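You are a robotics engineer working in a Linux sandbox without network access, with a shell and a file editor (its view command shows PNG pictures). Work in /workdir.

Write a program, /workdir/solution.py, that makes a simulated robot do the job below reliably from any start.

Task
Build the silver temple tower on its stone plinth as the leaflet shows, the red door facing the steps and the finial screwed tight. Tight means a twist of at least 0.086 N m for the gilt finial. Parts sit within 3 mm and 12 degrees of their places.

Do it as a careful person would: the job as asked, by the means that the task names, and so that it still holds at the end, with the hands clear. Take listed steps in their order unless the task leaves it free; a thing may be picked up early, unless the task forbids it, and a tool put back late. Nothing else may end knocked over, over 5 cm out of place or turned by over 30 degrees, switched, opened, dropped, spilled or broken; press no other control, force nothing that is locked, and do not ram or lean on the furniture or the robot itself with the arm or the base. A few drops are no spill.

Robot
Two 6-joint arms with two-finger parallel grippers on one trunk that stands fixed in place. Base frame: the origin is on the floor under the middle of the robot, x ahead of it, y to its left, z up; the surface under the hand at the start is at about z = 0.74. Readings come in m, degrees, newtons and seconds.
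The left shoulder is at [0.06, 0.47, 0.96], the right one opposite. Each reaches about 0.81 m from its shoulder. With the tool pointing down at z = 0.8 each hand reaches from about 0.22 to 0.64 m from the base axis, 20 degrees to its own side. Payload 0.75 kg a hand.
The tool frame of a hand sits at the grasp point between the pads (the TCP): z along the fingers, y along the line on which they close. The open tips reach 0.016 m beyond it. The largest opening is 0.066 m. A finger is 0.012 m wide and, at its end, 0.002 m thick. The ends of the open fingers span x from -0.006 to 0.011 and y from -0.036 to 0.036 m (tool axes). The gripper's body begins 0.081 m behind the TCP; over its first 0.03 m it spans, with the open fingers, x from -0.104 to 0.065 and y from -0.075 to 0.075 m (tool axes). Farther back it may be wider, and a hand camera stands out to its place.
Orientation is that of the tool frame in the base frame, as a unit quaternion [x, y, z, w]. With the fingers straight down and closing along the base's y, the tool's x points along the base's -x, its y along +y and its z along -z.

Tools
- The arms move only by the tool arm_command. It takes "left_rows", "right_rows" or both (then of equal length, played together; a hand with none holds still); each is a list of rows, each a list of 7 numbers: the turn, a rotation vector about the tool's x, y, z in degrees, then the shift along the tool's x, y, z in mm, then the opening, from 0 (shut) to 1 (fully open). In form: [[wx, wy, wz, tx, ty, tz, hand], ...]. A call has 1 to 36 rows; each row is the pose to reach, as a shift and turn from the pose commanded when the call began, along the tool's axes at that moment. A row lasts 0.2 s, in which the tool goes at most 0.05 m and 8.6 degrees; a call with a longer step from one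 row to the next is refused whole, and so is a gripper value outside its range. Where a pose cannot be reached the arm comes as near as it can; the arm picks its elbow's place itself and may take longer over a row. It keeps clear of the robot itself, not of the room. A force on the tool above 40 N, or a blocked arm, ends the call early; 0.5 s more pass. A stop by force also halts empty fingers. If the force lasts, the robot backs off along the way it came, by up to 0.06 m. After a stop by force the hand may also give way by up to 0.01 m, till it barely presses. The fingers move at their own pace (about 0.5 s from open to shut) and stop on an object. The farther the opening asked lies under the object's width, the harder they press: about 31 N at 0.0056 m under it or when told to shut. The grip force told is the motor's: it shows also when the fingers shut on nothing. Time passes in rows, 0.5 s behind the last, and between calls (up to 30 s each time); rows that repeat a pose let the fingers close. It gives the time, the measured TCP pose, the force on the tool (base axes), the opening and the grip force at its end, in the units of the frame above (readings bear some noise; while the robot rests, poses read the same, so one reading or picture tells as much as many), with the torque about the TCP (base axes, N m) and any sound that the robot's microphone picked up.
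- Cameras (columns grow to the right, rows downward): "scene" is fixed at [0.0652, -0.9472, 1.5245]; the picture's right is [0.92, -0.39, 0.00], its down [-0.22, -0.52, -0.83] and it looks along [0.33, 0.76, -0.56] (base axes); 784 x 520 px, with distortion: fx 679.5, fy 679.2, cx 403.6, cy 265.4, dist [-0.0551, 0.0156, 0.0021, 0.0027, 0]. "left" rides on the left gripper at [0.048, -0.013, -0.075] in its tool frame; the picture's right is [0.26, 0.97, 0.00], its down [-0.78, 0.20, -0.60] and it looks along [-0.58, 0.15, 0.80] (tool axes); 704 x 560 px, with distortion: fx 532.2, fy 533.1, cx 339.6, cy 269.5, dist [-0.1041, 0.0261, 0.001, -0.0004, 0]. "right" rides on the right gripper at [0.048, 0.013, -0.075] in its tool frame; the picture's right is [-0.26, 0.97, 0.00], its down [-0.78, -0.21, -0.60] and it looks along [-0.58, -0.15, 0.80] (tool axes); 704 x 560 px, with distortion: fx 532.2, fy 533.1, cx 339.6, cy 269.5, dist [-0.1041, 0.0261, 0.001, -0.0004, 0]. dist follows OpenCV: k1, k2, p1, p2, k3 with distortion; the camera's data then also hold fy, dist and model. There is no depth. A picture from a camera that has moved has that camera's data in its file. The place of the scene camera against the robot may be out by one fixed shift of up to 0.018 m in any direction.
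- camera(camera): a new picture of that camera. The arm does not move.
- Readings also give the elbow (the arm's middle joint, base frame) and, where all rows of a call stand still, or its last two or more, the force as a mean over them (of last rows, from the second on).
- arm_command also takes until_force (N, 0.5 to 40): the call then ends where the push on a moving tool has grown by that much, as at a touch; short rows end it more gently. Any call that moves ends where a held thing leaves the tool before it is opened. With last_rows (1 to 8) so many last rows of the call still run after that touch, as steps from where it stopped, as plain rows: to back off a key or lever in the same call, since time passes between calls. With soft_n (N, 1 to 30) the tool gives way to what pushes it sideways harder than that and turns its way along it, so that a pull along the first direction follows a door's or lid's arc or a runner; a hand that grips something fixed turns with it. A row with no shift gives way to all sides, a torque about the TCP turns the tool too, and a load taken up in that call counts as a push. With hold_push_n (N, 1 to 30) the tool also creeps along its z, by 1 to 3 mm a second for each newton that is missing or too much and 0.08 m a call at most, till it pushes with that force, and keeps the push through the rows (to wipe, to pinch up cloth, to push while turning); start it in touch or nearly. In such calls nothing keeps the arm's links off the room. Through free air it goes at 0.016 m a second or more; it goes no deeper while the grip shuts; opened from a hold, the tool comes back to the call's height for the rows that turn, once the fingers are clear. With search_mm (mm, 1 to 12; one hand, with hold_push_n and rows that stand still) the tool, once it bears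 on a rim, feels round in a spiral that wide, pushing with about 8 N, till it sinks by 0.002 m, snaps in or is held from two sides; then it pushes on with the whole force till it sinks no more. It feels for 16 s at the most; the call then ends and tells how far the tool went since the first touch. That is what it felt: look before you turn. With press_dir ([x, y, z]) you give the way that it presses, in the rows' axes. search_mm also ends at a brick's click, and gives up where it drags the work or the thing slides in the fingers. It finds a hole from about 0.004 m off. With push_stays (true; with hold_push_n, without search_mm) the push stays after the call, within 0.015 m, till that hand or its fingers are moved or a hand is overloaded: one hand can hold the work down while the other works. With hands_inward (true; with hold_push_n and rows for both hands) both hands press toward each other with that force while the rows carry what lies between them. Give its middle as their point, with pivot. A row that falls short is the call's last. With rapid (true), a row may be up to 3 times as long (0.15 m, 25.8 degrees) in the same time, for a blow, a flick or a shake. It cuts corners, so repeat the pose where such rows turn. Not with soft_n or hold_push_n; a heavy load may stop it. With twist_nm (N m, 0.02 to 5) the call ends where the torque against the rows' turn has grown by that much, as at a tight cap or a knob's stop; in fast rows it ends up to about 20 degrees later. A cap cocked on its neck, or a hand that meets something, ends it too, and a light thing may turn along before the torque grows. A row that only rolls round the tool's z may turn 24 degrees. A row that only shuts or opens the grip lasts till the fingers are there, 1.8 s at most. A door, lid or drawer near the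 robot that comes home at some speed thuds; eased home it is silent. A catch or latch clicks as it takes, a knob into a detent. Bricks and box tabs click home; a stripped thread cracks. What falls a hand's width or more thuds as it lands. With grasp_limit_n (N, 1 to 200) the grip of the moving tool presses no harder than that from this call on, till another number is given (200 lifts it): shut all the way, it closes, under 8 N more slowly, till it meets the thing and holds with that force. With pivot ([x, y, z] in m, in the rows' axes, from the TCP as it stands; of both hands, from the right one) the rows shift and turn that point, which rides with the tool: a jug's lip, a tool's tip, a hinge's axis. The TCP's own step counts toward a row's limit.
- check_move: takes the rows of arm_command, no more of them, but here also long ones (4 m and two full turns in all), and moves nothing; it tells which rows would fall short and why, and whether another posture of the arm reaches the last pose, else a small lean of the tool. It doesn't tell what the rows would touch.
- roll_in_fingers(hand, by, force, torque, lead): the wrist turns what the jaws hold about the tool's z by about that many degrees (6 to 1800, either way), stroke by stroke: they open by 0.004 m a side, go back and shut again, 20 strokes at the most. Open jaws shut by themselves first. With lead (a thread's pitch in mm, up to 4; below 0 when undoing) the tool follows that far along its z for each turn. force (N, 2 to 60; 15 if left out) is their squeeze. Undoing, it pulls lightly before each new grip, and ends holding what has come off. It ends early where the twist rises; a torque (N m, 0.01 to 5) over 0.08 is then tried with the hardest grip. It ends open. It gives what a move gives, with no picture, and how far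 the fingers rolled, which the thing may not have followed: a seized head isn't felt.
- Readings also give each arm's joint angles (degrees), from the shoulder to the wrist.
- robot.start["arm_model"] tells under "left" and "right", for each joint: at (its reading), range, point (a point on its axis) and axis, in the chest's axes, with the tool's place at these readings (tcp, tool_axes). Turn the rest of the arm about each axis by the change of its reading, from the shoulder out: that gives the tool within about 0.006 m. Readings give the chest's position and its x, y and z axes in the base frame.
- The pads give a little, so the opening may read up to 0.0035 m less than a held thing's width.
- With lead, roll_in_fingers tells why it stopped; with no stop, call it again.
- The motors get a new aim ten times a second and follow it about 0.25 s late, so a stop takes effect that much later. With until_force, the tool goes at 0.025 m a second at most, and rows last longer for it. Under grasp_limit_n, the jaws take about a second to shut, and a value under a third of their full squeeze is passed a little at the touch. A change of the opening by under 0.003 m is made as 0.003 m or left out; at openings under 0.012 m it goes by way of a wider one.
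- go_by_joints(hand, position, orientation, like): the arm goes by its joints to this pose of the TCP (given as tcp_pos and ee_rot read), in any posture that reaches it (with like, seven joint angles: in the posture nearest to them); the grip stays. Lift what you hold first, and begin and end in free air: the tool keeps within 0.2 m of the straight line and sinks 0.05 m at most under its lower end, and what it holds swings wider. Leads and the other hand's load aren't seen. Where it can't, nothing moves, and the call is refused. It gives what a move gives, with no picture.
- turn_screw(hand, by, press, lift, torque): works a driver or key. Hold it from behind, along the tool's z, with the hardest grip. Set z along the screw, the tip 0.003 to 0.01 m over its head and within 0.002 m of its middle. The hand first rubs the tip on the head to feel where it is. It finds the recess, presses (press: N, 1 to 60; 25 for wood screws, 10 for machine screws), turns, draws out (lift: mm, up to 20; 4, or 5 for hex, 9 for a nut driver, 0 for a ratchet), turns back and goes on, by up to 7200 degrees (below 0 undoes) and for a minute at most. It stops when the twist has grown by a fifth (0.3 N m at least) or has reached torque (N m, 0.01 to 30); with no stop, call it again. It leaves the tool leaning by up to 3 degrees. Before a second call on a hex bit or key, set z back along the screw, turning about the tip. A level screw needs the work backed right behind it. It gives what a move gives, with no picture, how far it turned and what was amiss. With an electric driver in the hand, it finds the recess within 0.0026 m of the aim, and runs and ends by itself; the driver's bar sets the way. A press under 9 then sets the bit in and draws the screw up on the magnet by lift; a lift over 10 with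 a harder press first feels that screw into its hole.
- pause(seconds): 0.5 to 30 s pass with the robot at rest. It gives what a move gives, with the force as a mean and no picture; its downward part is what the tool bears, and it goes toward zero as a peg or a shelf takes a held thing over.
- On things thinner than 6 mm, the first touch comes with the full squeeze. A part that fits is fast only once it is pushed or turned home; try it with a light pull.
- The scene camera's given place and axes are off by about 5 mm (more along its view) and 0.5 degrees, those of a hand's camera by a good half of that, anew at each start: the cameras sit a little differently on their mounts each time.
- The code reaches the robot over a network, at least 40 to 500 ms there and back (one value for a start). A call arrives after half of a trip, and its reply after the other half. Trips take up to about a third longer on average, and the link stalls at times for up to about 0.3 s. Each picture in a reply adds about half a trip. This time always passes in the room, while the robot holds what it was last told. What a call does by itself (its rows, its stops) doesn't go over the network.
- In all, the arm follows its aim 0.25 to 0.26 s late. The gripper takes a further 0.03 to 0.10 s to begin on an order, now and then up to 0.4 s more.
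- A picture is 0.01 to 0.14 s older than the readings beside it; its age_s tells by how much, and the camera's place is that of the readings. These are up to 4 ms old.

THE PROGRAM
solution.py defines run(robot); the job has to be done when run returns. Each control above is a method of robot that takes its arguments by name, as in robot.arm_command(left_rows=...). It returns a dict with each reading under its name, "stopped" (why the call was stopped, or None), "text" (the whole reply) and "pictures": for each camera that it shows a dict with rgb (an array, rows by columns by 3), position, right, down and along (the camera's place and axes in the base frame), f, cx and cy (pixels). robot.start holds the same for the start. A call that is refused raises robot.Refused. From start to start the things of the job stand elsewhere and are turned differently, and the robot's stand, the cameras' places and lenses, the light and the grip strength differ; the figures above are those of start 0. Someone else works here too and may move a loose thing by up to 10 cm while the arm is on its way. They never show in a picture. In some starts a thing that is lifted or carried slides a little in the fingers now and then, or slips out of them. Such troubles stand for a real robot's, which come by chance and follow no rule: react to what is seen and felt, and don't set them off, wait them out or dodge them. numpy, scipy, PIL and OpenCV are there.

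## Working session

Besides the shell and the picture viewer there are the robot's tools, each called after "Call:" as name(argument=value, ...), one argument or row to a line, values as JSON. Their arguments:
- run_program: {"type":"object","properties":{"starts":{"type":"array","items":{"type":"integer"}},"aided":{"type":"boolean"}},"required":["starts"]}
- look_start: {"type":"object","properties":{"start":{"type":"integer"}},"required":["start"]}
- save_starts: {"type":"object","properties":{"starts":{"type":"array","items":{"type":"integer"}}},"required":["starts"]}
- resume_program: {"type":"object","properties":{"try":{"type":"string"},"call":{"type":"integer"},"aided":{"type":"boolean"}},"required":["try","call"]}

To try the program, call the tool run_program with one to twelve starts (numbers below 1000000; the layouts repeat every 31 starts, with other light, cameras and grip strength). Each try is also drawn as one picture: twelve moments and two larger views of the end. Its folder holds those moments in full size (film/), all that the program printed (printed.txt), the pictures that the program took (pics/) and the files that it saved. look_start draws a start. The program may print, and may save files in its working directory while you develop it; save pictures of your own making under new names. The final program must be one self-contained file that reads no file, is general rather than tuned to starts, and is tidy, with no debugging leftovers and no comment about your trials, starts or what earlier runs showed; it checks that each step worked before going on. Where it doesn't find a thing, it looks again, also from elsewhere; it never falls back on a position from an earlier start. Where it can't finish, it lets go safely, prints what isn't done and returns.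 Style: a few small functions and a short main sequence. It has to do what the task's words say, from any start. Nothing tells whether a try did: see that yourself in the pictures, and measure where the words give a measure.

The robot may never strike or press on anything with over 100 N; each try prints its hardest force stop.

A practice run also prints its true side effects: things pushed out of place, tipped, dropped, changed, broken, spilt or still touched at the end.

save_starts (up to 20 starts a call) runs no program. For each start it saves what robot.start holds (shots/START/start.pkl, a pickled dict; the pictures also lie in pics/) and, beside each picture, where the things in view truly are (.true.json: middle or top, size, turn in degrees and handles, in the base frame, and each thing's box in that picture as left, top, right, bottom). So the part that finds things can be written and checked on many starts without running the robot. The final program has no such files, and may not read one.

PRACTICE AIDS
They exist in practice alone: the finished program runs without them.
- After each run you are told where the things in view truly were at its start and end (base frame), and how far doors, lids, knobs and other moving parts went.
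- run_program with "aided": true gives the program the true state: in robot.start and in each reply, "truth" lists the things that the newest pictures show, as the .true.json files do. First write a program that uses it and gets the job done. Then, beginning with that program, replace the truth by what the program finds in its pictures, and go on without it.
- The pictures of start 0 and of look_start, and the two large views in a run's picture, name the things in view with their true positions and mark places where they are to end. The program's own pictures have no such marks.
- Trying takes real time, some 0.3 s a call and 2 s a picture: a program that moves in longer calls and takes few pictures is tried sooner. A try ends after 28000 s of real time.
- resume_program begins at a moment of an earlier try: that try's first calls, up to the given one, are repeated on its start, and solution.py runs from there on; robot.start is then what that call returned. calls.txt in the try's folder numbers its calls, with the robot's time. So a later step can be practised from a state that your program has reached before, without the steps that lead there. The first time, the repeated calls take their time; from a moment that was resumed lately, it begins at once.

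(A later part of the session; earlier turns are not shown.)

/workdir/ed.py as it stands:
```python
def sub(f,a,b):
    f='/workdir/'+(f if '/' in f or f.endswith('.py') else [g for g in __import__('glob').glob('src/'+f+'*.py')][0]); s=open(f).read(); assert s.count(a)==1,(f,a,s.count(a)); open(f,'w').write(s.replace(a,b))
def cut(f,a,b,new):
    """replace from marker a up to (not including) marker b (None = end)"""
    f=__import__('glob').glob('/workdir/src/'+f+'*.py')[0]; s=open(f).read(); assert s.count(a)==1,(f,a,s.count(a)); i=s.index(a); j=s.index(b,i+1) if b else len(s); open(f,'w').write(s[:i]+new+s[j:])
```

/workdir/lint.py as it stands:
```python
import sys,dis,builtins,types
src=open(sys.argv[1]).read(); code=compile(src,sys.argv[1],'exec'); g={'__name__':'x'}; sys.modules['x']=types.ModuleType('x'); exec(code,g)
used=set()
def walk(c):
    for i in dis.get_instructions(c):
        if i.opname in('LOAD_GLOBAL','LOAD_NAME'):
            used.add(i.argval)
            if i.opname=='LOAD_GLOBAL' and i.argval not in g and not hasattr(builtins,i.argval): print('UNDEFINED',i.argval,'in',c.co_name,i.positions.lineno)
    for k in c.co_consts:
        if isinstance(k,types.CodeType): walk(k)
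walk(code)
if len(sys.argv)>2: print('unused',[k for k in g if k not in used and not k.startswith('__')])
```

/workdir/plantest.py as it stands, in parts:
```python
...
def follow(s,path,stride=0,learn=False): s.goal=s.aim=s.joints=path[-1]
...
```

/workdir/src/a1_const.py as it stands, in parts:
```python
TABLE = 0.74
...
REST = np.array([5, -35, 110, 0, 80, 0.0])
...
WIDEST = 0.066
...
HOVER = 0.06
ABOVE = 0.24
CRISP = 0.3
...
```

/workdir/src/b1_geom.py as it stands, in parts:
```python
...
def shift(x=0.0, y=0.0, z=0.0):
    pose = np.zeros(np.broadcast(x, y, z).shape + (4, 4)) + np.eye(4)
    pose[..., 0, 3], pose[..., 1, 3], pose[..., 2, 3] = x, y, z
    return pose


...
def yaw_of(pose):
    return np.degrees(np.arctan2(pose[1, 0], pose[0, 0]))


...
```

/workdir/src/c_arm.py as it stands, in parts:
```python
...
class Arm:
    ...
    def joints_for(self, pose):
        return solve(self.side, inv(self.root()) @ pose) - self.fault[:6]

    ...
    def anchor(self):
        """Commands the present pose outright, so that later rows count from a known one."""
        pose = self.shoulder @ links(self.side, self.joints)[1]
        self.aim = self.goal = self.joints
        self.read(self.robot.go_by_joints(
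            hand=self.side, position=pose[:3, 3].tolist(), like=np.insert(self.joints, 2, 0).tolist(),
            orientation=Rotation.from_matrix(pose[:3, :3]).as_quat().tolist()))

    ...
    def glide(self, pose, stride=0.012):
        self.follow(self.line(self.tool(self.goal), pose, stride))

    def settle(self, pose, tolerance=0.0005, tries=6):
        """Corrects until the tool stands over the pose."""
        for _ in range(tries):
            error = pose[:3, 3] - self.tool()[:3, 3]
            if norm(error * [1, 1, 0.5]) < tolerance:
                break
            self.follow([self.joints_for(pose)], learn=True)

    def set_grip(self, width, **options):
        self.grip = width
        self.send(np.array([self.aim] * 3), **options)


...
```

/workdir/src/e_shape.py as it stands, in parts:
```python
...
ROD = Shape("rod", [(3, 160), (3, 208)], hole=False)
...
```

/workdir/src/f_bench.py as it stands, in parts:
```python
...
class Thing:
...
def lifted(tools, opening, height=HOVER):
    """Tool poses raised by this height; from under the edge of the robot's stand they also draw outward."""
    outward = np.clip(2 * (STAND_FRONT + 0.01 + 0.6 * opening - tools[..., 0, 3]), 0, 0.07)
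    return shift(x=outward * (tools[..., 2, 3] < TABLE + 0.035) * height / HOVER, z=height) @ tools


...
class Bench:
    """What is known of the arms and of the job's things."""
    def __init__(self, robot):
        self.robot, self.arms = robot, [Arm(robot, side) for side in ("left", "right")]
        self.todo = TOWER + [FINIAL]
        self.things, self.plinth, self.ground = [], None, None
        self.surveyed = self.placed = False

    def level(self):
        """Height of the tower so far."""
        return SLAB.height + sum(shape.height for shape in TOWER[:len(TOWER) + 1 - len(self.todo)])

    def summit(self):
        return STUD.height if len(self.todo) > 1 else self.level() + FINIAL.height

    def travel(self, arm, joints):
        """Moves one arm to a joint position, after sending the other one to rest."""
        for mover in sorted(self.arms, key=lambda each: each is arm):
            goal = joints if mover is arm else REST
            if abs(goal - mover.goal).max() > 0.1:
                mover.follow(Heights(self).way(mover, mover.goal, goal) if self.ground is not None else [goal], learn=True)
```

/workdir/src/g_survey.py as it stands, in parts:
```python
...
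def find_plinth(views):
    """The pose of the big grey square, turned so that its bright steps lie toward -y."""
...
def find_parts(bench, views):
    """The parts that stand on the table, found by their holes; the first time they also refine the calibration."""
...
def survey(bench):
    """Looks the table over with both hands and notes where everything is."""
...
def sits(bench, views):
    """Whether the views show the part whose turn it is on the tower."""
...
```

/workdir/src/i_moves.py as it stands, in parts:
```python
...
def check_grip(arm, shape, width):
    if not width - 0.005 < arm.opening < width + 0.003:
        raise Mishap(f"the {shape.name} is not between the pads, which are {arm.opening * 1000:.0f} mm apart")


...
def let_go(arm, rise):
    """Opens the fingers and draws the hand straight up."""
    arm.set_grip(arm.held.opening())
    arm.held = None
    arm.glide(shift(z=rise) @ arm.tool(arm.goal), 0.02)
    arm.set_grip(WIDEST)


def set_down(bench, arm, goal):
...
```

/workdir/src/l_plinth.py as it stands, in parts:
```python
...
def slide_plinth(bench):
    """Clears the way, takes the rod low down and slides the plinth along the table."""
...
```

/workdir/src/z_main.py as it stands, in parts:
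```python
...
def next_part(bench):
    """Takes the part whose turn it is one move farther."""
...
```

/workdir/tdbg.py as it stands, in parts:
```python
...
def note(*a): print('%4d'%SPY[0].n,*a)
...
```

```bash
cd /workdir && cat src/g_survey.py src/h_plan.py
```

```text
# ---------------------------------------------------------------- finding the things

def against_wood(view, plane):
    """The plane's colours in log units against the bare wood, and where the view shows them."""
    tones, shown = sample(view.tones, view.project(plane)), view.shows(plane)
    return tones - np.median(tones[shown & (plane[..., 0] > 0.25)], 0), shown


def top_view(views, plane):
    """The plane's colours as most views show them."""
    layers = [np.ma.array(tones, mask=~shown[..., None].repeat(3, -1))
              for tones, shown in (against_wood(view, plane) for view in views)]
    return np.ma.median(np.ma.stack(layers), 0).filled(0).astype(np.float32)


def find_plinth(views):
    """The pose of the big grey square, turned so that its bright steps lie toward -y."""
    plane = table_grid(0.004, SLAB.height)
    grey = np.clip(top_view(views, plane) @ np.float32([-1, 0, 1]), 0, 0.35)
    blobs = plane[tuple(peaks(2 * cv2.blur(grey, (23, 23)) - cv2.blur(grey, (43, 43)) * 1.6, 15, 0.1)[:3].T)]
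    dx, dy, yaw = np.mgrid[-0.009:0.01:0.003, -0.009:0.01:0.003, 0:90:3].reshape(3, -1)
    fits = []
    for blob in blobs:
        shown, poses = [view for view in views if view.shows(blob)], standing(blob[0] + dx, blob[1] + dy, yaw)
        fits.append(SLAB.fit(shown, poses[SLAB.evidence(shown, poses)[0].argmax()], [0.0015, 0.0015, 0, 0, 0, 1.5]))
    note('plinth', [(pose[:2, 3] - blob[:2], blob[:2], round(quality, 2)) for blob, (pose, quality) in zip(blobs, fits)])
    pose, quality = max(fits, key=lambda fit: fit[1], default=(None, -1))
    if quality < 0.25:
        raise Mishap("the plinth is not to be seen")
    sides = pose @ spin(2, np.arange(0, 360, 90))
    patch = carry(sides, box_points((-0.008, -0.052, SLAB.height), (0.008, -0.04, SLAB.height), 0.004))
    brightness = [np.where(view.shows(patch), sample(view.tones, view.project(patch)).sum(-1), np.nan) for view in views]
    return sides[np.nanmedian(np.hstack(brightness), 1).argmax()]


def rate_hole(views, point):
    """For each kind of part, how well it explains the hole at this point, and its pose there."""
    ring = point + spin(2, np.arange(0, 360, 20))[:, :3, 0] * 0.007
    gilt = np.mean([np.median(sample(view.tones, view.project(ring)) @ [0, 1, -1]) for view in views]) > 0.2
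    rated = {}
    for shape in set(TOWER):
        poses = shift(*point - UP * shape.height) @ spin(2, np.arange(0, 90, 3))
        total = shape.evidence(views, poses)[0] / len(views)
        squareness = total.max() - total.mean()
        if squareness > 3 and abs(point[2] - TABLE - shape.height) < 0.007:
            rated[shape] = total.max() + squareness + 8 * (gilt and shape is SPACER), poses[total.argmax()]
    return rated


def find_parts(bench, views):
    """The parts that stand on the table, found by their holes; the first time they also refine the calibration."""
    marks, wanted = Marks(views), bench.todo[:-1]
    seen_in = [[view for view, known, _ in marks.sightings if mark in known] for mark in range(len(marks.points))]
    rated = [rate_hole(seen, point) if len(seen) > 1 else {} for seen, point in zip(seen_in, marks.points)]
    scores = np.array([[rates.get(shape, [0])[0] for rates in rated] for shape in wanted]).reshape(-1, len(rated))
    best = np.array([max((score for score, _ in rates.values()), default=0) for rates in rated])
    scores *= (scores > best - 6) & (scores > 15)
    found = [(wanted[part], mark) for part, mark in zip(*linear_sum_assignment(-scores)) if scores[part, mark]]
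    if bench.ground is None:
        for shape, mark in found:
            marks.height[mark], marks.doubt[mark] = TABLE + shape.height, 0.0007
        marks.arms = bench.arms
        marks.adjust()
        for view in views:
            view.place()
    return [Thing(shape, shape.fit(seen_in[mark], standing(*marks.points[mark, :2], yaw_of(rated[mark][shape][1])),
                                   [0.0005, 0.0005, 0, 0, 0, 2], 1)[0]) for shape, mark in found]


def find_finial(bench, views):
    """The finial, lying or standing at one of the gilt spots that nothing else explains."""
    plane = table_grid(0.002, FINIAL.half)
    gilt = cv2.GaussianBlur(top_view(views, plane) @ np.float32([0, 1, -1]), (0, 0), 2)
    spots = plane[tuple(peaks(gilt - cv2.blur(gilt, (21, 21)), 11, 0.04).T)]
    taken = np.array([thing.middle()[:2] for thing in bench.things] + [bench.plinth[:2, 3]])
    gaps = norm(spots[:, None, :2] - taken, axis=-1).min(1)
    lying = np.array([spin(2, yaw) @ spin(1, 90) @ shift(z=-along)
                      for yaw in range(0, 360, 12) for along in (0.006, 0.009, 0.012)])
    fits = []
    for spot in spots[(gaps > 0.02) & (spots[:, 0] > 0.17)][:8]:
        shown, poses = [view for view in views if view.shows(spot)], shift(*spot) @ lying
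        total, seen = FINIAL.evidence(shown, poses)
        for pose, quality in (FINIAL.fit(shown, poses[total.argmax()], [0, 0.0015, 0.0015, 5, 0, 0], 1),
                              FINIAL.fit(shown, standing(*spot[:2], 0), [0.003, 0.003, 0, 0, 0, 0])):
            fits.append((pose, (quality - np.mean(total / (seen + 1))) * len(shown) ** 0.5))
    note('finial', [(pose[:2, 3], round(score, 2)) for pose, score in sorted(fits, key=lambda fit: -fit[1])[:3]])
    pose, score = max(fits, key=lambda fit: fit[1], default=(None, 0))
    return [Thing(FINIAL, pose)] if score > 1.75 else []


def survey(bench):
    """Looks the table over with both hands and notes where everything is."""
    views = []
    for arm, joints in itertools.product(bench.arms, SURVEY):
        bench.travel(arm, joints)
        views.append(arm.look())
    identify(bench, views)


def find_ground(bench, views):
    """Heights of the surroundings: bare wood, a trace more where nothing may be put, and other people's things."""
    votes, seen = np.zeros((2,) + PLANE.shape[:2])
    for view in views:
        tones, shown = against_wood(view, PLANE)
        tones, shown = cv2.medianBlur(tones, 5), cv2.erode(shown.astype(np.uint8), disc(0.006))
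        edges = cv2.morphologyEx(tones.mean(-1), cv2.MORPH_GRADIENT, np.ones((3, 3)))
        votes, seen = votes + shown * (tones.std(-1) < 0.075) * (edges < 0.12), seen + shown
    ours = np.zeros(PLANE.shape[:2], np.uint8)
    for corners in [thing.corners() for thing in bench.things] + [footprint(bench.plinth)]:
        paint(ours, corners, 1)
    bare = ((votes > 0.6 * seen) & (seen > 1)) | cv2.dilate(ours, disc(0.016))
    bare = cv2.morphologyEx(bare, cv2.MORPH_CLOSE, disc(0.002))
    labels, x = cv2.connectedComponents(bare, connectivity=4)[1], PLANE[..., 0]
    table = labels == np.bincount(labels[bare > 0]).argmax()
    foreign = ~cv2.morphologyEx(bare, cv2.MORPH_CLOSE, disc(0.006)).astype(bool) & (x > np.percentile(x[table], 3))
    for thing in bench.things:
        foreign &= norm(PLANE - thing.middle(), axis=-1) > 0.05
    leaflet = (x - x[ours > 0].max() - 0.015) * 1.4
    return np.float32(TABLE + np.where(foreign, np.maximum(leaflet, 0.058), TRACE * (~table | (x < 0.2))))


def sits(bench, views):
    """Whether the views show the part whose turn it is on the tower."""
    shape = bench.todo[0]
    steps = [0.0006, 0.0006, 0.0005, 0, 0, 2 * (not shape.round)]
    pose, quality = shape.fit(views, bench.plinth @ shift(z=bench.level()), steps, 1)
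    note('sits', shape.name, (between(bench.plinth @ shift(z=bench.level()), pose) * [1e3, 1e3, 1e3, 1, 1, 1]).round(1), round(quality, 2))
    return quality > CRISP


def identify(bench, views):
    if bench.ground is None:
        Marks(views, bench.arms)
    bench.things = find_parts(bench, views)
    bench.plinth = find_plinth(views)
    bench.things += find_finial(bench, views)
    ground = find_ground(bench, views)
    bench.ground = ground if bench.ground is None else np.minimum(ground, bench.ground)
    bench.surveyed, bench.placed = True, False


def look_at(bench, target, eyes):
    """A view of the target from the first of these places that a hand's camera can get to, if any."""
    heights = Heights(bench)
    turns = pointing(*np.mgrid[0:360:15, -10:60:10].reshape(2, -1))
    for eye, arm in itertools.product(eyes, sorted(bench.arms, key=lambda arm: norm(arm.shoulder[:3, 3] - target))):
        tools = shift(*(eye - (turns @ arm.mount)[:, :3, 3]).T) @ turns
        x, y, z = carry(inv(tools @ arm.mount), [target])[:, 0].T
        joints = arm.joints_for(tools[np.hypot(x, y + 0.12 * z) < 0.12 * z])
        joints = joints[heights.clear(arm, joints, WIDEST, roomy=True)]
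        if len(joints):
            bench.travel(arm, min(joints, key=lambda each: abs(each - arm.goal).max()))
            return arm.look()
    return None


def redness(view, pose):
    """How much redder than its top the shrine room is where a door in its -y face would be."""
    door = box_points((-0.002, -SHRINE.half, 0.007), (0.002, -SHRINE.half, 0.015), 0.002)
    top = box_points((-0.012, -0.012, SHRINE.height), (0.012, 0.012, SHRINE.height), 0.008)
    return np.subtract(*(np.median(sample(view.tones, view.project(carry(pose, points))) @ [1, -2, 1])
                         for points in (door, top)))


def find_door(bench, shrine):
    """Looks at the shrine room's faces in turn and, once sure, turns its pose so that the door is toward -y."""
    faces, plain = shrine.pose @ spin(2, np.arange(0, 360, 90)), []
    for k in np.argsort(faces[:, 0, 1])[::-1]:
        eyes = carry(faces[k], [[x, y, z] for y, z in ((-0.11, 0.17), (-0.08, 0.17), (-0.13, 0.25))
                                for x in (0, 0.06, -0.06)])
        view = look_at(bench, shrine.middle(), eyes)
        if view:
            face = refit(SHRINE, view, faces[k])
            note('door', k, round(redness(view, face), 2), round(yaw_of(face)))
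            if redness(view, face) > 0.25:
                shrine.pose, shrine.door_known = face, True
                return
            plain.append(k)
    if len(plain) == 3:
        shrine.pose, shrine.door_known = np.delete(faces, plain, 0)[0], True


def refit(shape, view, pose):
    """The exact pose of a thing that should be near this one, standing or lying."""
    steps = [0.002, 0.002, 0, 0, 0, 2 * (not shape.round)] if pose[2, 2] > 0.7 else [0, 0.002, 0.002, 3, 0, 0]
    found, quality = shape.fit([view], pose, steps, 3)
    note('refit', shape.name, (between(pose, found) * [1e3, 1e3, 1e3, 1, 1, 1]).round(1), round(quality, 2))
    if quality < (0.1 if shape is SLAB else CRISP):
        raise Mishap(f"the {shape.name} is not where it should be")
    return found


# ---------------------------------------------------------------- planning how to carry things

@dataclass
class Move:
    """A way to carry a thing: the arm, the tool's pose in the thing's frame, and the pose the thing is to get."""
    arm: Arm
    hand: np.ndarray
    goal: np.ndarray
    ease: float = 12
    skew: float = 0

    def grasp(self, thing):
        """The tool's pose and opening for taking the thing; closing pads turn a thing that they meet askew."""
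        pose = thing.pose.copy()
        pose[:3, :3] = (spin(2, self.skew) @ pose)[:3, :3]
        return pose @ self.hand, WIDEST if self.skew else thing.opening()


def hold(thing, azimuth, tilt):
    """Tool pose in the thing's frame, with the fingertips just clear of the table and of the plane of its foot."""
    tool = pointing(azimuth, tilt)
    tips = carry(tool, [[-0.003, 0, 0.016], [0.009, 0, 0.016]])
    axis, foot = thing.pose[:3, 2], thing.pose[:3, 3]
    if thing.lying():
        tool[:3, 3] = foot + axis * (0.0015 - (tips @ axis).min())
    elif thing.shape is FINIAL:
        tool[:3, 3] = foot
    else:
        tool[:3, 3] = foot - tips.mean(0) - (tips[0] - tips[1]) * np.clip(tilt / 110, -0.35, 0.35)
    tool[2, 3] = TABLE + (0.008 if thing.shape is SHRINE else 0.002) - tips[:, 2].min()
    return inv(thing.pose) @ tool


def holds(bench, thing, tilts):
    """Pairs of an arm and a way of holding the thing."""
    if thing.lying():
        azimuths = yaw_of(thing.pose @ spin(1, -90)) + np.array([0, 180])
    else:
        azimuths = yaw_of(thing.pose) + np.arange(0, 360, 30 if thing.shape.round else 90)
    return [(arm, hold(thing, azimuth, tilt)) for tilt in tilts for azimuth in azimuths for arm in bench.arms]


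def moves_to(bench, heights, thing, tilts, goals, rise=HOVER):
    """For each arm and way of holding the thing, the move to the first goal that it reaches with ease."""
    moves = []
    for arm, hand in holds(bench, thing, tilts):
        for some in np.array_split(goals, len(goals) // 300 + 1):
            ease = heights.ease(arm, some @ hand, thing.opening(), rise)
            if ease.any():
                moves.append(Move(arm, hand, some[ease.argmax()], ease.max()))
                break
    return moves


def free_poses(heights, thing):
    """The thing's pose carried to free spots of the table, the nearest first, in all turns."""
    spots, (x, y, _) = table_grid(0.025, 0).reshape(-1, 3), thing.middle()
    spots = spots[np.argsort(norm(spots - thing.middle(), axis=1))]
    turns = spin(2, np.arange(0, 360, 24)) @ shift(-x, -y) @ thing.pose
    poses = (shift(spots[:, 0], spots[:, 1])[:, None] @ turns).reshape(-1, 4, 4)
    half, height = thing.shape.half, thing.shape.height
    body = carry(poses, box_points((-half, -half, 0), (half, half, height), 0.025))
    return poses[heights.under(body, 0.016).max(1) < TABLE + TRACE / 2]


def starts_for(heights, thing, moves):
    """The free poses from which one of the moves could begin."""
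    poses = free_poses(heights, thing)
    fine = np.zeros(len(poses), bool)
    for move in moves:
        fine[~fine] = heights.ease(move.arm, poses[~fine] @ move.hand, thing.opening()) > 5
    return poses[fine]


def takeable(heights, thing, moves, askew):
    """The first of the moves that can begin where the thing is, or None."""
    for skew in (0, 12, -12, 24, -24) if askew and thing.shape.half < 0.024 else (0,):
        trials = [replace(move, skew=skew) for move in moves]
        ease = [min(heights.ease(move.arm, *move.grasp(thing))[0], move.ease, 6) for move in trials]
        if any(ease):
            return trials[np.argmax(ease)]
    return None


def first_move(bench, heights, thing, moves):
    """One of the moves if it can begin where the thing is, or else one that takes it nearer to such a start."""
    for relays in range(3):
        if move := takeable(heights, thing, moves, askew=relays > 0):
            return move
        moves = moves_to(bench, heights, thing, TABLE_TILTS, starts_for(heights, thing, moves))
    raise Mishap(f"the {thing.shape.name} cannot be taken where it is")


def toward_rod(bench, thing):
    """The next move that takes the thing onto the rod or nearer to that; a lying finial is stood up first."""
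    heights, upright = Heights(bench, thing), thing
    if thing.lying():
        upright = Thing(thing.shape, standing(*thing.middle()[:2], 0))
    turns = np.arange(0, 360, 30 if thing.shape is FINIAL else 360 if thing.shape is SHRINE else 90)
    moves = moves_to(bench, Heights(bench, thing, tower=False), upright, (0,) if thing.shape is FINIAL else ROD_TILTS,
                     bench.plinth @ standing(0, 0, turns, bench.level()), ABOVE - bench.level())
    if thing.lying():
        moves = moves_to(bench, heights, thing, RIGHTING_TILTS, starts_for(heights, upright, moves))
    return first_move(bench, heights, thing, moves)


def aside(bench, thing, allowed):
    """The next move that takes the thing to a free spot of which the function allows the pose."""
    heights = Heights(bench, thing)
    poses = free_poses(heights, thing)
    return first_move(bench, heights, thing, moves_to(bench, heights, thing, TABLE_TILTS, poses[allowed(poses)]))
```

```bash
cd /workdir && cat src/i_moves.py src/j_tower.py src/k_finial.py src/l_plinth.py src/z_main.py; cat build.sh res.sh tdbg.py dbg.py ed.py off.py show.py
```

```text
# ---------------------------------------------------------------- picking up and setting down

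def check_grip(arm, shape, width):
    if not width - 0.005 < arm.opening < width + 0.003:
        raise Mishap(f"the {shape.name} is not between the pads, which are {arm.opening * 1000:.0f} mm apart")


def check_hold(arm):
    """Measures how the thing lies between the pads, and gives the view with the thing left out."""
    held = arm.held
    check_grip(arm, held.shape, 2 * held.shape.half)
    view = arm.look()
    tool = arm.tool(view.joints)
    across = abs(held.pose[1, :3]).argmax()
    steps = np.r_[[0.0012] * 3, 0, 0, 0]
    steps[across], steps[3 + across] = 0.0003, 2
    pose, quality = held.shape.fit([view], tool @ held.pose, steps)
    note('held', (between(tool @ held.pose, pose) * [1e3, 1e3, 1e3, 1, 1, 1]).round(1), round(quality, 2))
    if quality < CRISP:
        raise Mishap(f"the {held.shape.name} has shifted in the fingers")
    held.pose = inv(tool) @ pose
    view.hide(carry(tool, held.corners()))
    return view


def pick(bench, thing, move):
    """Takes a close look at the thing, grips it and lifts it a little."""
    arm = move.arm
    bench.travel(arm, arm.joints_for(lifted(*move.grasp(thing))))
    thing.pose = refit(thing.shape, arm.look(), thing.pose)
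    grasp, opening = move.grasp(thing)
    arm.set_grip(opening)
    for height in (0.012, 0):
        arm.glide(lifted(grasp, opening, height))
        arm.settle(lifted(grasp, opening, height), 0.001, 4)
    note('at grasp', (between(grasp, arm.tool()) * [1e3, 1e3, 1e3, 1, 1, 1]).round(1))
    arm.set_grip(0)
    check_grip(arm, thing.shape, 2 * thing.shape.half)
    arm.held, arm.origin = Thing(thing.shape, inv(move.hand), thing.door_known), thing.pose
    bench.things.remove(thing)
    arm.glide(lifted(grasp, opening))


def let_go(arm, rise):
    """Opens the fingers and draws the hand straight up."""
    arm.set_grip(arm.held.opening())
    arm.held = None
    arm.glide(shift(z=rise) @ arm.tool(arm.goal), 0.02)
    arm.set_grip(WIDEST)


def set_down(bench, arm, goal):
    bench.travel(arm, arm.joints_for(shift(z=HOVER) @ goal @ inv(arm.held.pose)))
    check_hold(arm)
    for height in (0.012, 0):
        release = shift(z=height) @ goal @ inv(arm.held.pose)
        arm.glide(release)
        arm.settle(release, 0.001, 2)
    bench.things.append(Thing(arm.held.shape, goal, arm.held.door_known))
    let_go(arm, HOVER)


# ---------------------------------------------------------------- threading parts onto the rod

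def tool_over(arm, goal, height, x=0.0, y=0.0):
    """Tool pose that has the held part over its goal, with its foot at this height over the table."""
    return shift(x, y, TABLE + height - goal[2, 3]) @ goal @ inv(arm.held.pose)


def foot_height(arm):
    return (arm.tool() @ arm.held.pose)[2, 3] - TABLE


def sight_rod(bench, arm, goal):
    """Finds the rod's tip from two sides with the part in hand, and gives the goal as it then lies."""
    view = check_hold(arm)
    room = cv2.erode(view.open, np.ones((31, 31)), borderValue=0)
    tip = carry(bench.plinth, [UP * STUD.height, UP * 0.2])
    offsets = (spin(2, np.arange(0, 360, 20))[:, None, :2, 0] * np.c_[0.025:0.07:0.01]).reshape(-1, 2)
    tools = tool_over(arm, goal, ABOVE, *offsets.T)
    shown = sample(room, view.project(carry(arm.tool(view.joints) @ inv(tools), tip))).min(1) > 0.9
    pairs = list(itertools.combinations(offsets[shown & (leeway(arm.joints_for(tools)) > -5)], 2))
    if not pairs:
        raise Mishap("the rod cannot be seen past the part")
    first, second = min(pairs, key=lambda pair: (norm(pair[0]) + norm(pair[1])) / norm(pair[0] - pair[1]) ** 0.6)
    bench.travel(arm, arm.joints_for(tool_over(arm, goal, ABOVE)))
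    views = []
    for offset in (first, second):
        arm.glide(tool_over(arm, goal, ABOVE, *offset), 0.02)
        views.append(check_hold(arm))
    pose, quality = STUD.on(ROD, bench.level()).fit(views, bench.plinth, [0.001, 0.001, 0, 0, 0, 0], 5)
    note('rod', first.round(3), second.round(3), ((pose - bench.plinth)[:2, 3] * 1e3).round(1), round(quality, 2))
    if quality < CRISP:
        raise Mishap("the rod is not where it should be")
    goal, bench.plinth = pose @ inv(bench.plinth) @ goal, pose
    return goal


def sinks(arm, goal, height, stride=0.003):
    """Lowers the held part to this height, with one more push if it lags; tells whether it got there."""
    arm.glide(tool_over(arm, goal, height), stride)
    if foot_height(arm) > height + 0.003:
        arm.glide(tool_over(arm, goal, height - 0.005))
    note('sink', round(height, 3), (between(shift(z=TABLE + height - goal[2, 3]) @ goal, arm.tool() @ arm.held.pose) * [1e3, 1e3, 1e3, 1, 1, 1]).round(1))
    return foot_height(arm) < height + 0.005


def dab(arm, goal, ledge, radii):
    """Dabs at growing distances round the goal until the part sinks past the ledge; gives the goal that did it."""
    offsets = [(0, 0)] + [spin(2, turn + 30 * k)[:2, 0] * radius
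                          for k, radius in enumerate(radii) for turn in (0, 180, 60, 240, 120, 300)]
    for offset in offsets:
        trial = shift(*offset) @ goal
        arm.glide(tool_over(arm, trial, ledge + 0.004))
        arm.settle(tool_over(arm, trial, ledge + 0.004))
        if sinks(arm, trial, ledge - 0.008):
            return trial
        arm.glide(tool_over(arm, trial, ledge + 0.004))
    raise Mishap(f"the {arm.held.shape.name} does not go onto the rod")


def thread(bench, arm, goal):
    """Leads the held part over the stud and the rod's shoulder, and down onto the tower."""
    goal = sight_rod(bench, arm, goal)
    arm.glide(tool_over(arm, goal, ABOVE - 0.005), 0.02)
    arm.settle(tool_over(arm, goal, ABOVE - 0.005), 0.001)
    check_hold(arm)
    goal = dab(arm, goal, STUD.height, (0.002, 0.004))
    goal = dab(arm, goal, ROD.height, (0.0008, 0.0016))
    for height in np.linspace(ROD.height - 0.008, bench.level() - 0.001, int((0.21 - bench.level()) / 0.035) + 2)[1:]:
        if not sinks(arm, goal, height, 0.008):
            raise Mishap(f"the {arm.held.shape.name} sticks on the rod")
    let_go(arm, ABOVE + 0.015 - bench.level())
    if not sits(bench, [inspect(bench)]):
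        raise Mishap(f"the {bench.todo[0].name} is not to be seen on the tower")
    bench.todo = bench.todo[1:]


def inspect(bench):
    """Looks at the tower from above and aside, takes the plinth's pose anew, and gives the view."""
    eyes = carry(bench.plinth @ spin(2, np.arange(15, 360, 30)), [[0.12, 0, 0.37], [0.17, 0, 0.34]])
    eyes = eyes[np.argsort([min(norm(arm.tool()[:3, 3] - eye) for arm in bench.arms) for eye in eyes[:, 0]])]
    view = look_at(bench, bench.plinth[:3, 3] + UP * bench.level() * 0.6, np.vstack([eyes[:, 0], eyes[:, 1]]))
    if view is None:
        raise Mishap("the tower cannot be looked at")
    bench.plinth = refit(SLAB, view, bench.plinth)
    return view


# ---------------------------------------------------------------- screwing the finial on

def screw_on(bench, arm, goal):
    goal = sight_rod(bench, arm, goal)
    arm.glide(tool_over(arm, goal, ABOVE - 0.005), 0.02)
    arm.settle(tool_over(arm, goal, ABOVE - 0.005), 0.001)
    check_hold(arm)
    note('finial in tool', arm.held.pose.round(4))
    arm.glide(tool_over(arm, goal, STUD.height + 0.004))
    arm.settle(tool_over(arm, goal, STUD.height + 0.004))
    checkpoint(bench, goal)
    sinks(arm, goal, STUD.height - 0.004)
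    for _ in range(6):
        reply = bench.robot.roll_in_fingers(hand=arm.side, by=1080, force=15, torque=0.12, lead=0.8)
        arm.read(reply)
        note('rolled', reply['text'][-260:], (between(goal, arm.tool() @ arm.held.pose) * [1e3, 1e3, 1e3, 1, 1, 1]).round(1))
        arm.look()
    bench.todo = []


# ---------------------------------------------------------------- bringing the plinth within reach

def shoulder_gap(bench, points):
    return np.min([norm(points[..., :2] - arm.shoulder[:2, 3], axis=-1) for arm in bench.arms], 0)


def sweep_gap(bench, step, points):
    """How far the points lie from the area that the plinth sweeps in this step."""
    corners = footprint(bench.plinth)[:, :2]
    outline = cv2.convexHull(np.vstack([corners, corners + step]).astype(np.float32))
    return np.array([-cv2.pointPolygonTest(outline, point[:2], True) for point in points])


def in_the_way(bench, step):
    gaps = sweep_gap(bench, step, [thing.middle() for thing in bench.things])
    return [thing for thing, gap in zip(bench.things, gaps) if gap < thing.shape.half * 1.4 + 0.012 and step.any()]


def cut_off(bench, step):
    """How many things no hand could take once the whole tower stands where this step leads."""
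    future = copy.copy(bench)
    future.plinth, future.todo = shift(*step) @ bench.plinth, [FINIAL]
    heights, moved = Heights(future, *bench.things), in_the_way(bench, step)
    return sum(not any(takeable(heights, thing, [Move(*pair, thing.pose) for pair in holds(bench, thing, tilts)], askew)
                       for tilts, askew in ((TABLE_TILTS[:2], False), (TABLE_TILTS, True)))
               for thing in bench.things if thing not in moved)


def rod_grips(bench, heights, step):
    way = shift(*np.linspace(0, step, 5).T) @ bench.plinth
    for skew, tilt, turn, arm in itertools.product((0, 8, -8), (45, 50, 40, 36), (0, 90, 180, 270), bench.arms):
        hand = shift(z=0.065) @ pointing(turn + skew, tilt) @ shift(z=-0.006)
        if heights.ease(arm, way @ hand, 0.04, ABOVE - 0.05).all():
            yield Move(arm, hand, way[-1])


def plan_slide(bench):
    """The shortest free slide after which a hand can stand upright over the rod and no part is cut off."""
    steps = np.mgrid[-16:17, -16:17].reshape(2, -1).T * 0.0125
    ends, heights = shift(*steps.T) @ bench.plinth, Heights(bench, *bench.things, tower=False)
    steps = steps[(shoulder_gap(bench, ends[..., 3]) < REACH - 0.01 * steps.any(1))
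                  & ((heights.under(carry(ends, footprint(np.eye(4))), 0.01).max(1) < TABLE + TRACE / 2) | ~steps.any(1))]
    plans = []
    for step in sorted(steps, key=lambda step: norm(step) + 0.04 * len(in_the_way(bench, step))):
        move = next(rod_grips(bench, heights, step), None) if step.any() else None
        if move or not step.any():
            plans.append((cut_off(bench, step), step, move))
            if plans[-1][0] == 0 or len(plans) > 60:
                break
    if not plans:
        raise Mishap("the plinth cannot be brought within reach")
    return min(plans, key=lambda plan: plan[0])[1:]


def slide_plinth(bench):
    """Clears the way, takes the rod low down and slides the plinth along the table."""
    step, move = plan_slide(bench)
    bench.placed = move is None
    if bench.placed:
        return
    note('slide', step.round(2), move.arm.side, [thing.shape.name for thing in in_the_way(bench, step)])
    for thing in in_the_way(bench, step)[:1]:
        margin = thing.shape.half * 1.4 + 0.035
        return carry_out(bench, thing, aside(bench, thing, lambda poses: (
            (sweep_gap(bench, step, poses[..., 3]) > margin) & (shoulder_gap(bench, poses[..., 3]) < 0.6))))
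    arm, lift = move.arm, shift(z=ABOVE - 0.05)
    bench.travel(arm, arm.joints_for(lift @ bench.plinth @ move.hand))
    grasp = refit(SLAB, arm.look(), bench.plinth) @ move.hand
    arm.set_grip(0.04)
    arm.settle(lift @ grasp, 0.001, 3)
    arm.glide(grasp)
    arm.settle(grasp, 0.001, 3)
    arm.set_grip(0)
    check_grip(arm, ROD, 2 * ROD.half)
    arm.glide(shift(*step) @ grasp, 0.006)
    note('slid', (between(shift(*step) @ grasp, arm.tool()) * [1e3, 1e3, 1e3, 1, 1, 1]).round(1))
    pose = arm.tool() @ inv(move.hand)
    bench.plinth = standing(*carry(pose, [UP * 0.065])[0, :2], yaw_of(pose))
    arm.follow([arm.joints])
    arm.set_grip(0.04)
    arm.glide(lift @ bench.plinth @ move.hand, 0.02)
    arm.set_grip(WIDEST)
    inspect(bench)
    bench.placed = shoulder_gap(bench, bench.plinth[:3, 3]) < REACH


# ---------------------------------------------------------------- the job

def carry_out(bench, thing, move):
    note('MOVE', thing.shape.name, move.arm.side, 'tilt', round(np.degrees(np.arccos(-(thing.pose @ move.hand)[2, 2]))), move.skew, thing.middle().round(3), '->', move.goal[:3, 3].round(3))
    pick(bench, thing, move)
    if move.goal[2, 3] < TABLE + 0.02:
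        set_down(bench, move.arm, move.goal)
    elif thing.shape is FINIAL:
        screw_on(bench, move.arm, move.goal)
    else:
        thread(bench, move.arm, move.goal)


def next_part(bench):
    """Takes the part whose turn it is one move farther."""
    things = [thing for thing in bench.things if thing.shape is bench.todo[0]]
    if not things:
        raise Mishap(f"the {bench.todo[0].name} is not to be seen")
    thing = min(things, key=lambda thing: norm(thing.middle() - bench.plinth[:3, 3]))
    if thing.shape is SHRINE and not thing.door_known:
        find_door(bench, thing)
    if thing.shape is SHRINE and not thing.door_known:
        move = aside(bench, thing, lambda poses: shoulder_gap(bench, poses[..., 3]) < 0.45)
    else:
        move = toward_rod(bench, thing)
    carry_out(bench, thing, move)


def advance(bench):
    if not bench.surveyed:
        survey(bench)
    elif not bench.placed and bench.level() < 0.05:
        slide_plinth(bench)
    else:
        next_part(bench)


def begin(bench):
    for arm in bench.arms:
        arm.glide(shift(z=max(1.09 - arm.tool()[2, 3], 0.001)) @ arm.tool(), 0.03)
    for arm in bench.arms:
        arm.anchor()
        arm.follow([REST], learn=True)


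def run(robot):
    bench = Bench(robot)
    begin(bench)
    while bench.todo:
        advance(bench)
#!/bin/bash
# no args: final build (debug lines with note( are stripped); with args: debug build
cd /workdir; export LC_ALL=C
if [ -z "$1" ]; then cat src/*.py | grep -v '^ *note(' > solution.py; else cat src/*.py dbg.py "$@" > solution.py; fi
python3 lint.py solution.py && wc -l solution.py
#!/bin/bash
# res.sh RUN CALL [file defining resumed(B,extra)] : debug build that goes on from a checkpoint
cd /workdir; python3 -c "
import pickle,base64;S=pickle.load(open('runs/$1/states.pkl','rb'));k=max(c for c in S if c<=$2);print('call',k);open('v/resume.py','w').write('RESUME=%r\ndef resumed(B,extra): work(B)\n'%base64.b64encode(pickle.dumps(S[k])))"
./build.sh tdbg.py v/resume.py $3
import base64
def note(*a): print('%4d'%SPY[0].n,*a)
SPY=[]; STATES={}; RESUME=None; KINDS={k.name:k for k in TOWER+[FINIAL]}
def pack(t): return t and (t.shape.name,t.pose,t.door_known)
def unpack(t): return t and Thing(KINDS[t[0]],t[1],t[2])
def checkpoint(B,extra=None):
    s={k:v for k,v in vars(B).items() if k not in('robot','arms','things','todo')}
    if B.ground is not None: s['ground']=__import__('zlib').compress(B.ground.tobytes())
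    STATES[SPY[0].n]=copy.deepcopy(dict(bench=s,things=[pack(t) for t in B.things],todo=len(B.todo),extra=extra,arms=[{k:(pack(v) if k=='held' else v) for k,v in vars(a).items() if k!='robot'} for a in B.arms]))
def restore(robot,S):
    B=Bench.__new__(Bench); vars(B).update(S['bench']); B.robot=robot; B.things=[unpack(t) for t in S['things']]; B.todo=(TOWER+[FINIAL])[13-S['todo']:]; B.arms=[]
    if B.ground is not None: B.ground=np.frombuffer(__import__('zlib').decompress(B.ground),np.float32).reshape(PLANE.shape[:2]).copy()
    for d in S['arms']:
        a=Arm.__new__(Arm); vars(a).update(d); a.held=unpack(a.held); a.robot=robot; B.arms.append(a)
    return B
_advance=advance
def advance(B): checkpoint(B); _advance(B)
_run=run
def run(robot):
    robot=Spy(robot); SPY.append(robot)
    try:
        if RESUME: S=pickle.loads(base64.b64decode(RESUME)); resumed(restore(robot,S),S['extra'])
        else: _run(robot)
    except Exception as e: print('CRASH',traceback.format_exc(limit=-3))
    finally: dump(); pickle.dump(STATES,open('states.pkl','wb'))

# ======== debug layer ========
import pickle, time, traceback
np.set_printoptions(precision=4, suppress=True, linewidth=170)
LOG=[]; TAG=['']
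class Spy:
    def __init__(s,r): s.r=r; s.start=r.start; s.Refused=r.Refused; s.n=0; s.truth=r.start.get('truth'); LOG.append(('start',{k:v for k,v in r.start.items() if k!='pictures'},{c:{k:v for k,v in p.items() if k!='rgb'} for c,p in (r.start.get("pictures") or {}).items()}))
    def __getattr__(s,name):
        def f(**kw):
            rep=getattr(s.r,name)(**kw); s.n+=1; s.last=rep
            if rep.get('truth'): s.truth=rep['truth']
            if rep.get('stopped'): print('  [call %d %s stopped: %s]'%(s.n,name,rep['stopped']))
            LOG.append((name,s.n,kw,{k:v for k,v in rep.items() if k!='pictures'},{c:{k:v for k,v in p.items() if k!='rgb'} for c,p in (rep.get('pictures') or {}).items()}))
            return rep
        return f
def dump(): pickle.dump(LOG,open('log.pkl','wb'))
def sub(f,a,b):
    f='/workdir/'+(f if '/' in f or f.endswith('.py') else [g for g in __import__('glob').glob('src/'+f+'*.py')][0]); s=open(f).read(); assert s.count(a)==1,(f,a,s.count(a)); open(f,'w').write(s.replace(a,b))
def cut(f,a,b,new):
    """replace from marker a up to (not including) marker b (None = end)"""
    f=__import__('glob').glob('/workdir/src/'+f+'*.py')[0]; s=open(f).read(); assert s.count(a)==1,(f,a,s.count(a)); i=s.index(a); j=s.index(b,i+1) if b else len(s); open(f,'w').write(s[:i]+new+s[j:])
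"""offline helpers: load the current source and replay logged pictures"""
import glob,pickle,sys,types,os,time
import numpy as np,cv2
sys.modules['sol']=sol=types.ModuleType('sol')
exec(compile(''.join(open(f).read() for f in sorted(glob.glob('/workdir/src/*.py'))),'sol','exec'),sol.__dict__)
sol.note=lambda *a: print('   ',*a)
from sol import *
from mont import mont
from tr import truth
np.set_printoptions(precision=4,suppress=True,linewidth=170)
class Fake: pass
def load(d):
    """arms, {call:View}, log"""
    L=pickle.load(open(d+'/log.pkl','rb')); r=Fake(); r.start=dict(L[0][1],pictures=L[0][2])
    arms={s:Arm(r,s) for s in('left','right')}; V={}; names=sorted(glob.glob(d+'/pics/*_left.png')+glob.glob(d+'/pics/*_right.png'))[2:]; k=0
    for l in L[1:]:
        if l[0]=='camera':
            s=l[2]['camera']; p=dict(l[4][s],rgb=cv2.imread(names[k])[...,::-1].copy()); V[l[1]]=View(arms[s],p); V[l[1]].truth=l[3].get('truth'); V[l[1]].file=names[k]; k+=1
        elif l[0]=='note': pass
        else:
            for a in arms.values(): a.read(l[3])
    return list(arms.values()),V,L
def draw(v,items=(),crop=None,scale=1,mask=False):
    im=cv2.resize(np.ascontiguousarray(v.rgb[...,::-1]),None,fx=scale,fy=scale,interpolation=cv2.INTER_CUBIC)
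    if mask:
        cv2.drawContours(im,cv2.findContours(cv2.resize(v.open,None,fx=scale,fy=scale).astype(np.uint8),cv2.RETR_LIST,cv2.CHAIN_APPROX_SIMPLE)[0],-1,(255,0,255),1)
    for sh,pose in items:
        E=sh.edges; rays=carry(inv(pose),[v.eye])-E[:,:3]; a,b=(rays*E[:,6:9]).sum(-1)>0,(rays*E[:,9:12]).sum(-1)>0; w=(a^b)+(a&b)*E[:,12]
        for u in (v.project(carry(pose,E[w>0,:3]))+.5)*scale-.5: cv2.circle(im,tuple((u*16).astype(int).tolist()),14,(0,255,0),-1,cv2.LINE_AA,4)
    if crop is not None:
        c=(v.project(np.array(crop[0]))+.5)*scale; im=cv2.getRectSubPix(im,(crop[1],crop[1]),tuple(map(float,c)))
    return im
import re
def surveyed(d):
    """Bench with cached calibration/things, and the 18 survey views"""
    arms,V,L=load(d); vs=list(V.values())[:18]; r=Fake(); r.start=dict(L[0][1],pictures=L[0][2]); B=Bench(r); B.arms=arms
    F,TH,P=pickle.load(open('/workdir/sv.pkl','rb'))[d]; K={k.name:k for k in TOWER}
    for a,f in zip(arms,F): a.fault=f
    for v in vs: v.place()
    B.things=[Thing(K[n],p) for n,p in TH if n in K]; B.plinth=P; B.T=truth(int(re.search(r'start(\d+)',d)[1])%31)
    return B,vs
SV=['runs/010_start0','runs/014_start9']+sorted(glob.glob('runs/015_*'))
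def full(d):
    """calibrated views of a tdbg run, and its states"""
    arms,V,L=load(d); S=pickle.load(open(d+'/states.pkl','rb')); last=S[max(S)]
    for a,s in zip(arms,last['arms']): a.fault=s['fault']
    for v in V.values(): v.place()
    return arms,V,L,S
"""show.py scale cols run:call ... -> v/a.png (raw pictures by call number)"""
import sys,pickle,glob,cv2,numpy as np
sc,cols=float(sys.argv[1]),int(sys.argv[2]); ims=[]
for a in sys.argv[3:]:
    d,cs=a.split(':'); d=glob.glob('runs/'+d)[0]; L=pickle.load(open(d+'/log.pkl','rb')); names=sorted(glob.glob(d+'/pics/*_left.png')+glob.glob(d+'/pics/*_right.png'),key=lambda f:int(f.split('/')[-1].split('_')[0])); cams=[l[1] for l in L[1:] if l[0]=='camera']; names=names[len(names)-len(cams):]
    for c in cs.split(','):
        k=max(i for i,x in enumerate(cams) if x<=int(c)); im=cv2.resize(cv2.imread(names[k]),None,fx=sc,fy=sc,interpolation=cv2.INTER_AREA); cv2.putText(im,d[5:]+':'+str(cams[k]),(4,16),0,.5,(0,255,0),1); ims.append(im)
ims+=[ims[0]*0]*(-len(ims)%cols); cv2.imwrite('v/a.png',np.vstack([np.hstack(ims[k:k+cols]) for k in range(0,len(ims),cols)]))
```

```bash
cd /workdir && cat > e_1.py <<'EOF'
from ed import *
cut('i_','def set_down',None,'''def set_down(bench, arm, goal):
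    bench.travel(arm, arm.joints_for(shift(z=HOVER) @ goal @ inv(arm.held.pose)))
    check_grip(arm, arm.held.shape, 2 * arm.held.shape.half)
    for height in (0.012, 0):
        release = shift(z=height) @ goal @ inv(arm.held.pose)
        arm.glide(release)
        arm.settle(release, 0.001, 2)
    bench.things.append(Thing(arm.held.shape, goal, arm.held.door_known))
    let_go(arm, HOVER)

''')
sub('f_','self.surveyed = self.placed = False','self.surveyed = self.placed = self.upset = False')
cut('z_','def advance',None,'''def put_back(bench, arm):
    """Leaves a held part on the rod if it is threaded already, or else where it was taken from."""
    x, y, z = (inv(bench.plinth) @ arm.tool() @ arm.held.pose)[:3, 3]
    origin, arm.origin = arm.origin, None
    if np.hypot(x, y) < 0.005 and z < ROD.height - 0.005:
        arm.glide(shift(z=bench.level() + 0.001 - z) @ arm.tool(), 0.008)
        return
    if np.hypot(x, y) < 0.05 and z < ABOVE:
        arm.glide(shift(z=ABOVE - z) @ arm.tool())
    set_down(bench, arm, origin)


def free_hands(bench):
    """After a mishap, gets the hands empty and up from the table; everything is then looked over again."""
    for arm in bench.arms:
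        arm.anchor()
        if arm.held and arm.origin is not None and arm.opening > 0.004:
            put_back(bench, arm)
        arm.held = None
        arm.set_grip(min(max(arm.opening + 0.014, 0.03), WIDEST))
        tool = arm.tool(arm.goal)
        rise = bench.summit() + TABLE + 0.04 - tool[2, 3]
        if rise > 0:
            near = norm((tool - bench.plinth)[:2, 3]) < 0.04
            arm.glide(lifted(tool, arm.grip, rise if near else min(rise, HOVER)), 0.02)
        arm.set_grip(WIDEST)
    bench.upset = bench.surveyed = False


def advance(bench):
    if bench.upset:
        free_hands(bench)
    elif not bench.surveyed:
        survey(bench)
    elif not bench.placed and bench.level() < 0.05:
        slide_plinth(bench)
    else:
        next_part(bench)


def begin(bench):
    for arm in bench.arms:
        arm.glide(shift(z=max(1.09 - arm.tool()[2, 3], 0.001)) @ arm.tool(), 0.03)
    for arm in bench.arms:
        arm.anchor()
        arm.follow([REST], learn=True)


def work(bench):
    mishaps = 0
    while bench.todo and mishaps < 4:
        try:
            advance(bench)
        except (Mishap, bench.robot.Refused) as mishap:
            print(f"Trying again, as {mishap}.")
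            bench.upset, mishaps = True, mishaps + 1


def run(robot):
    bench = Bench(robot)
    begin(bench)
    work(bench)
''')
sub('g_','''    bench.things = find_parts(bench, views)
    bench.plinth = find_plinth(views)
''','''    bench.things = find_parts(bench, views)
    bench.plinth = find_plinth(views)
    shape = bench.todo[0]
    if sum(thing.shape is shape for thing in bench.things) < bench.todo[:-1].count(shape) and sits(bench, views):
        bench.todo = bench.todo[1:]
''')
sub('g_','return quality > CRISP\n','return quality > CRISP / 2\n')
sub('g_','''    bench.surveyed, bench.placed = True, False
''','''    bench.surveyed, bench.placed = True, False
    note('found', len(bench.things), 'of', len(bench.todo), 'plinth', bench.plinth[:2, 3].round(3), round(yaw_of(bench.plinth)))
''')
EOF
python3 e_1.py && ./build.sh tdbg.py
```

```text
UNDEFINED resumed in run 1295
1298 solution.py
```

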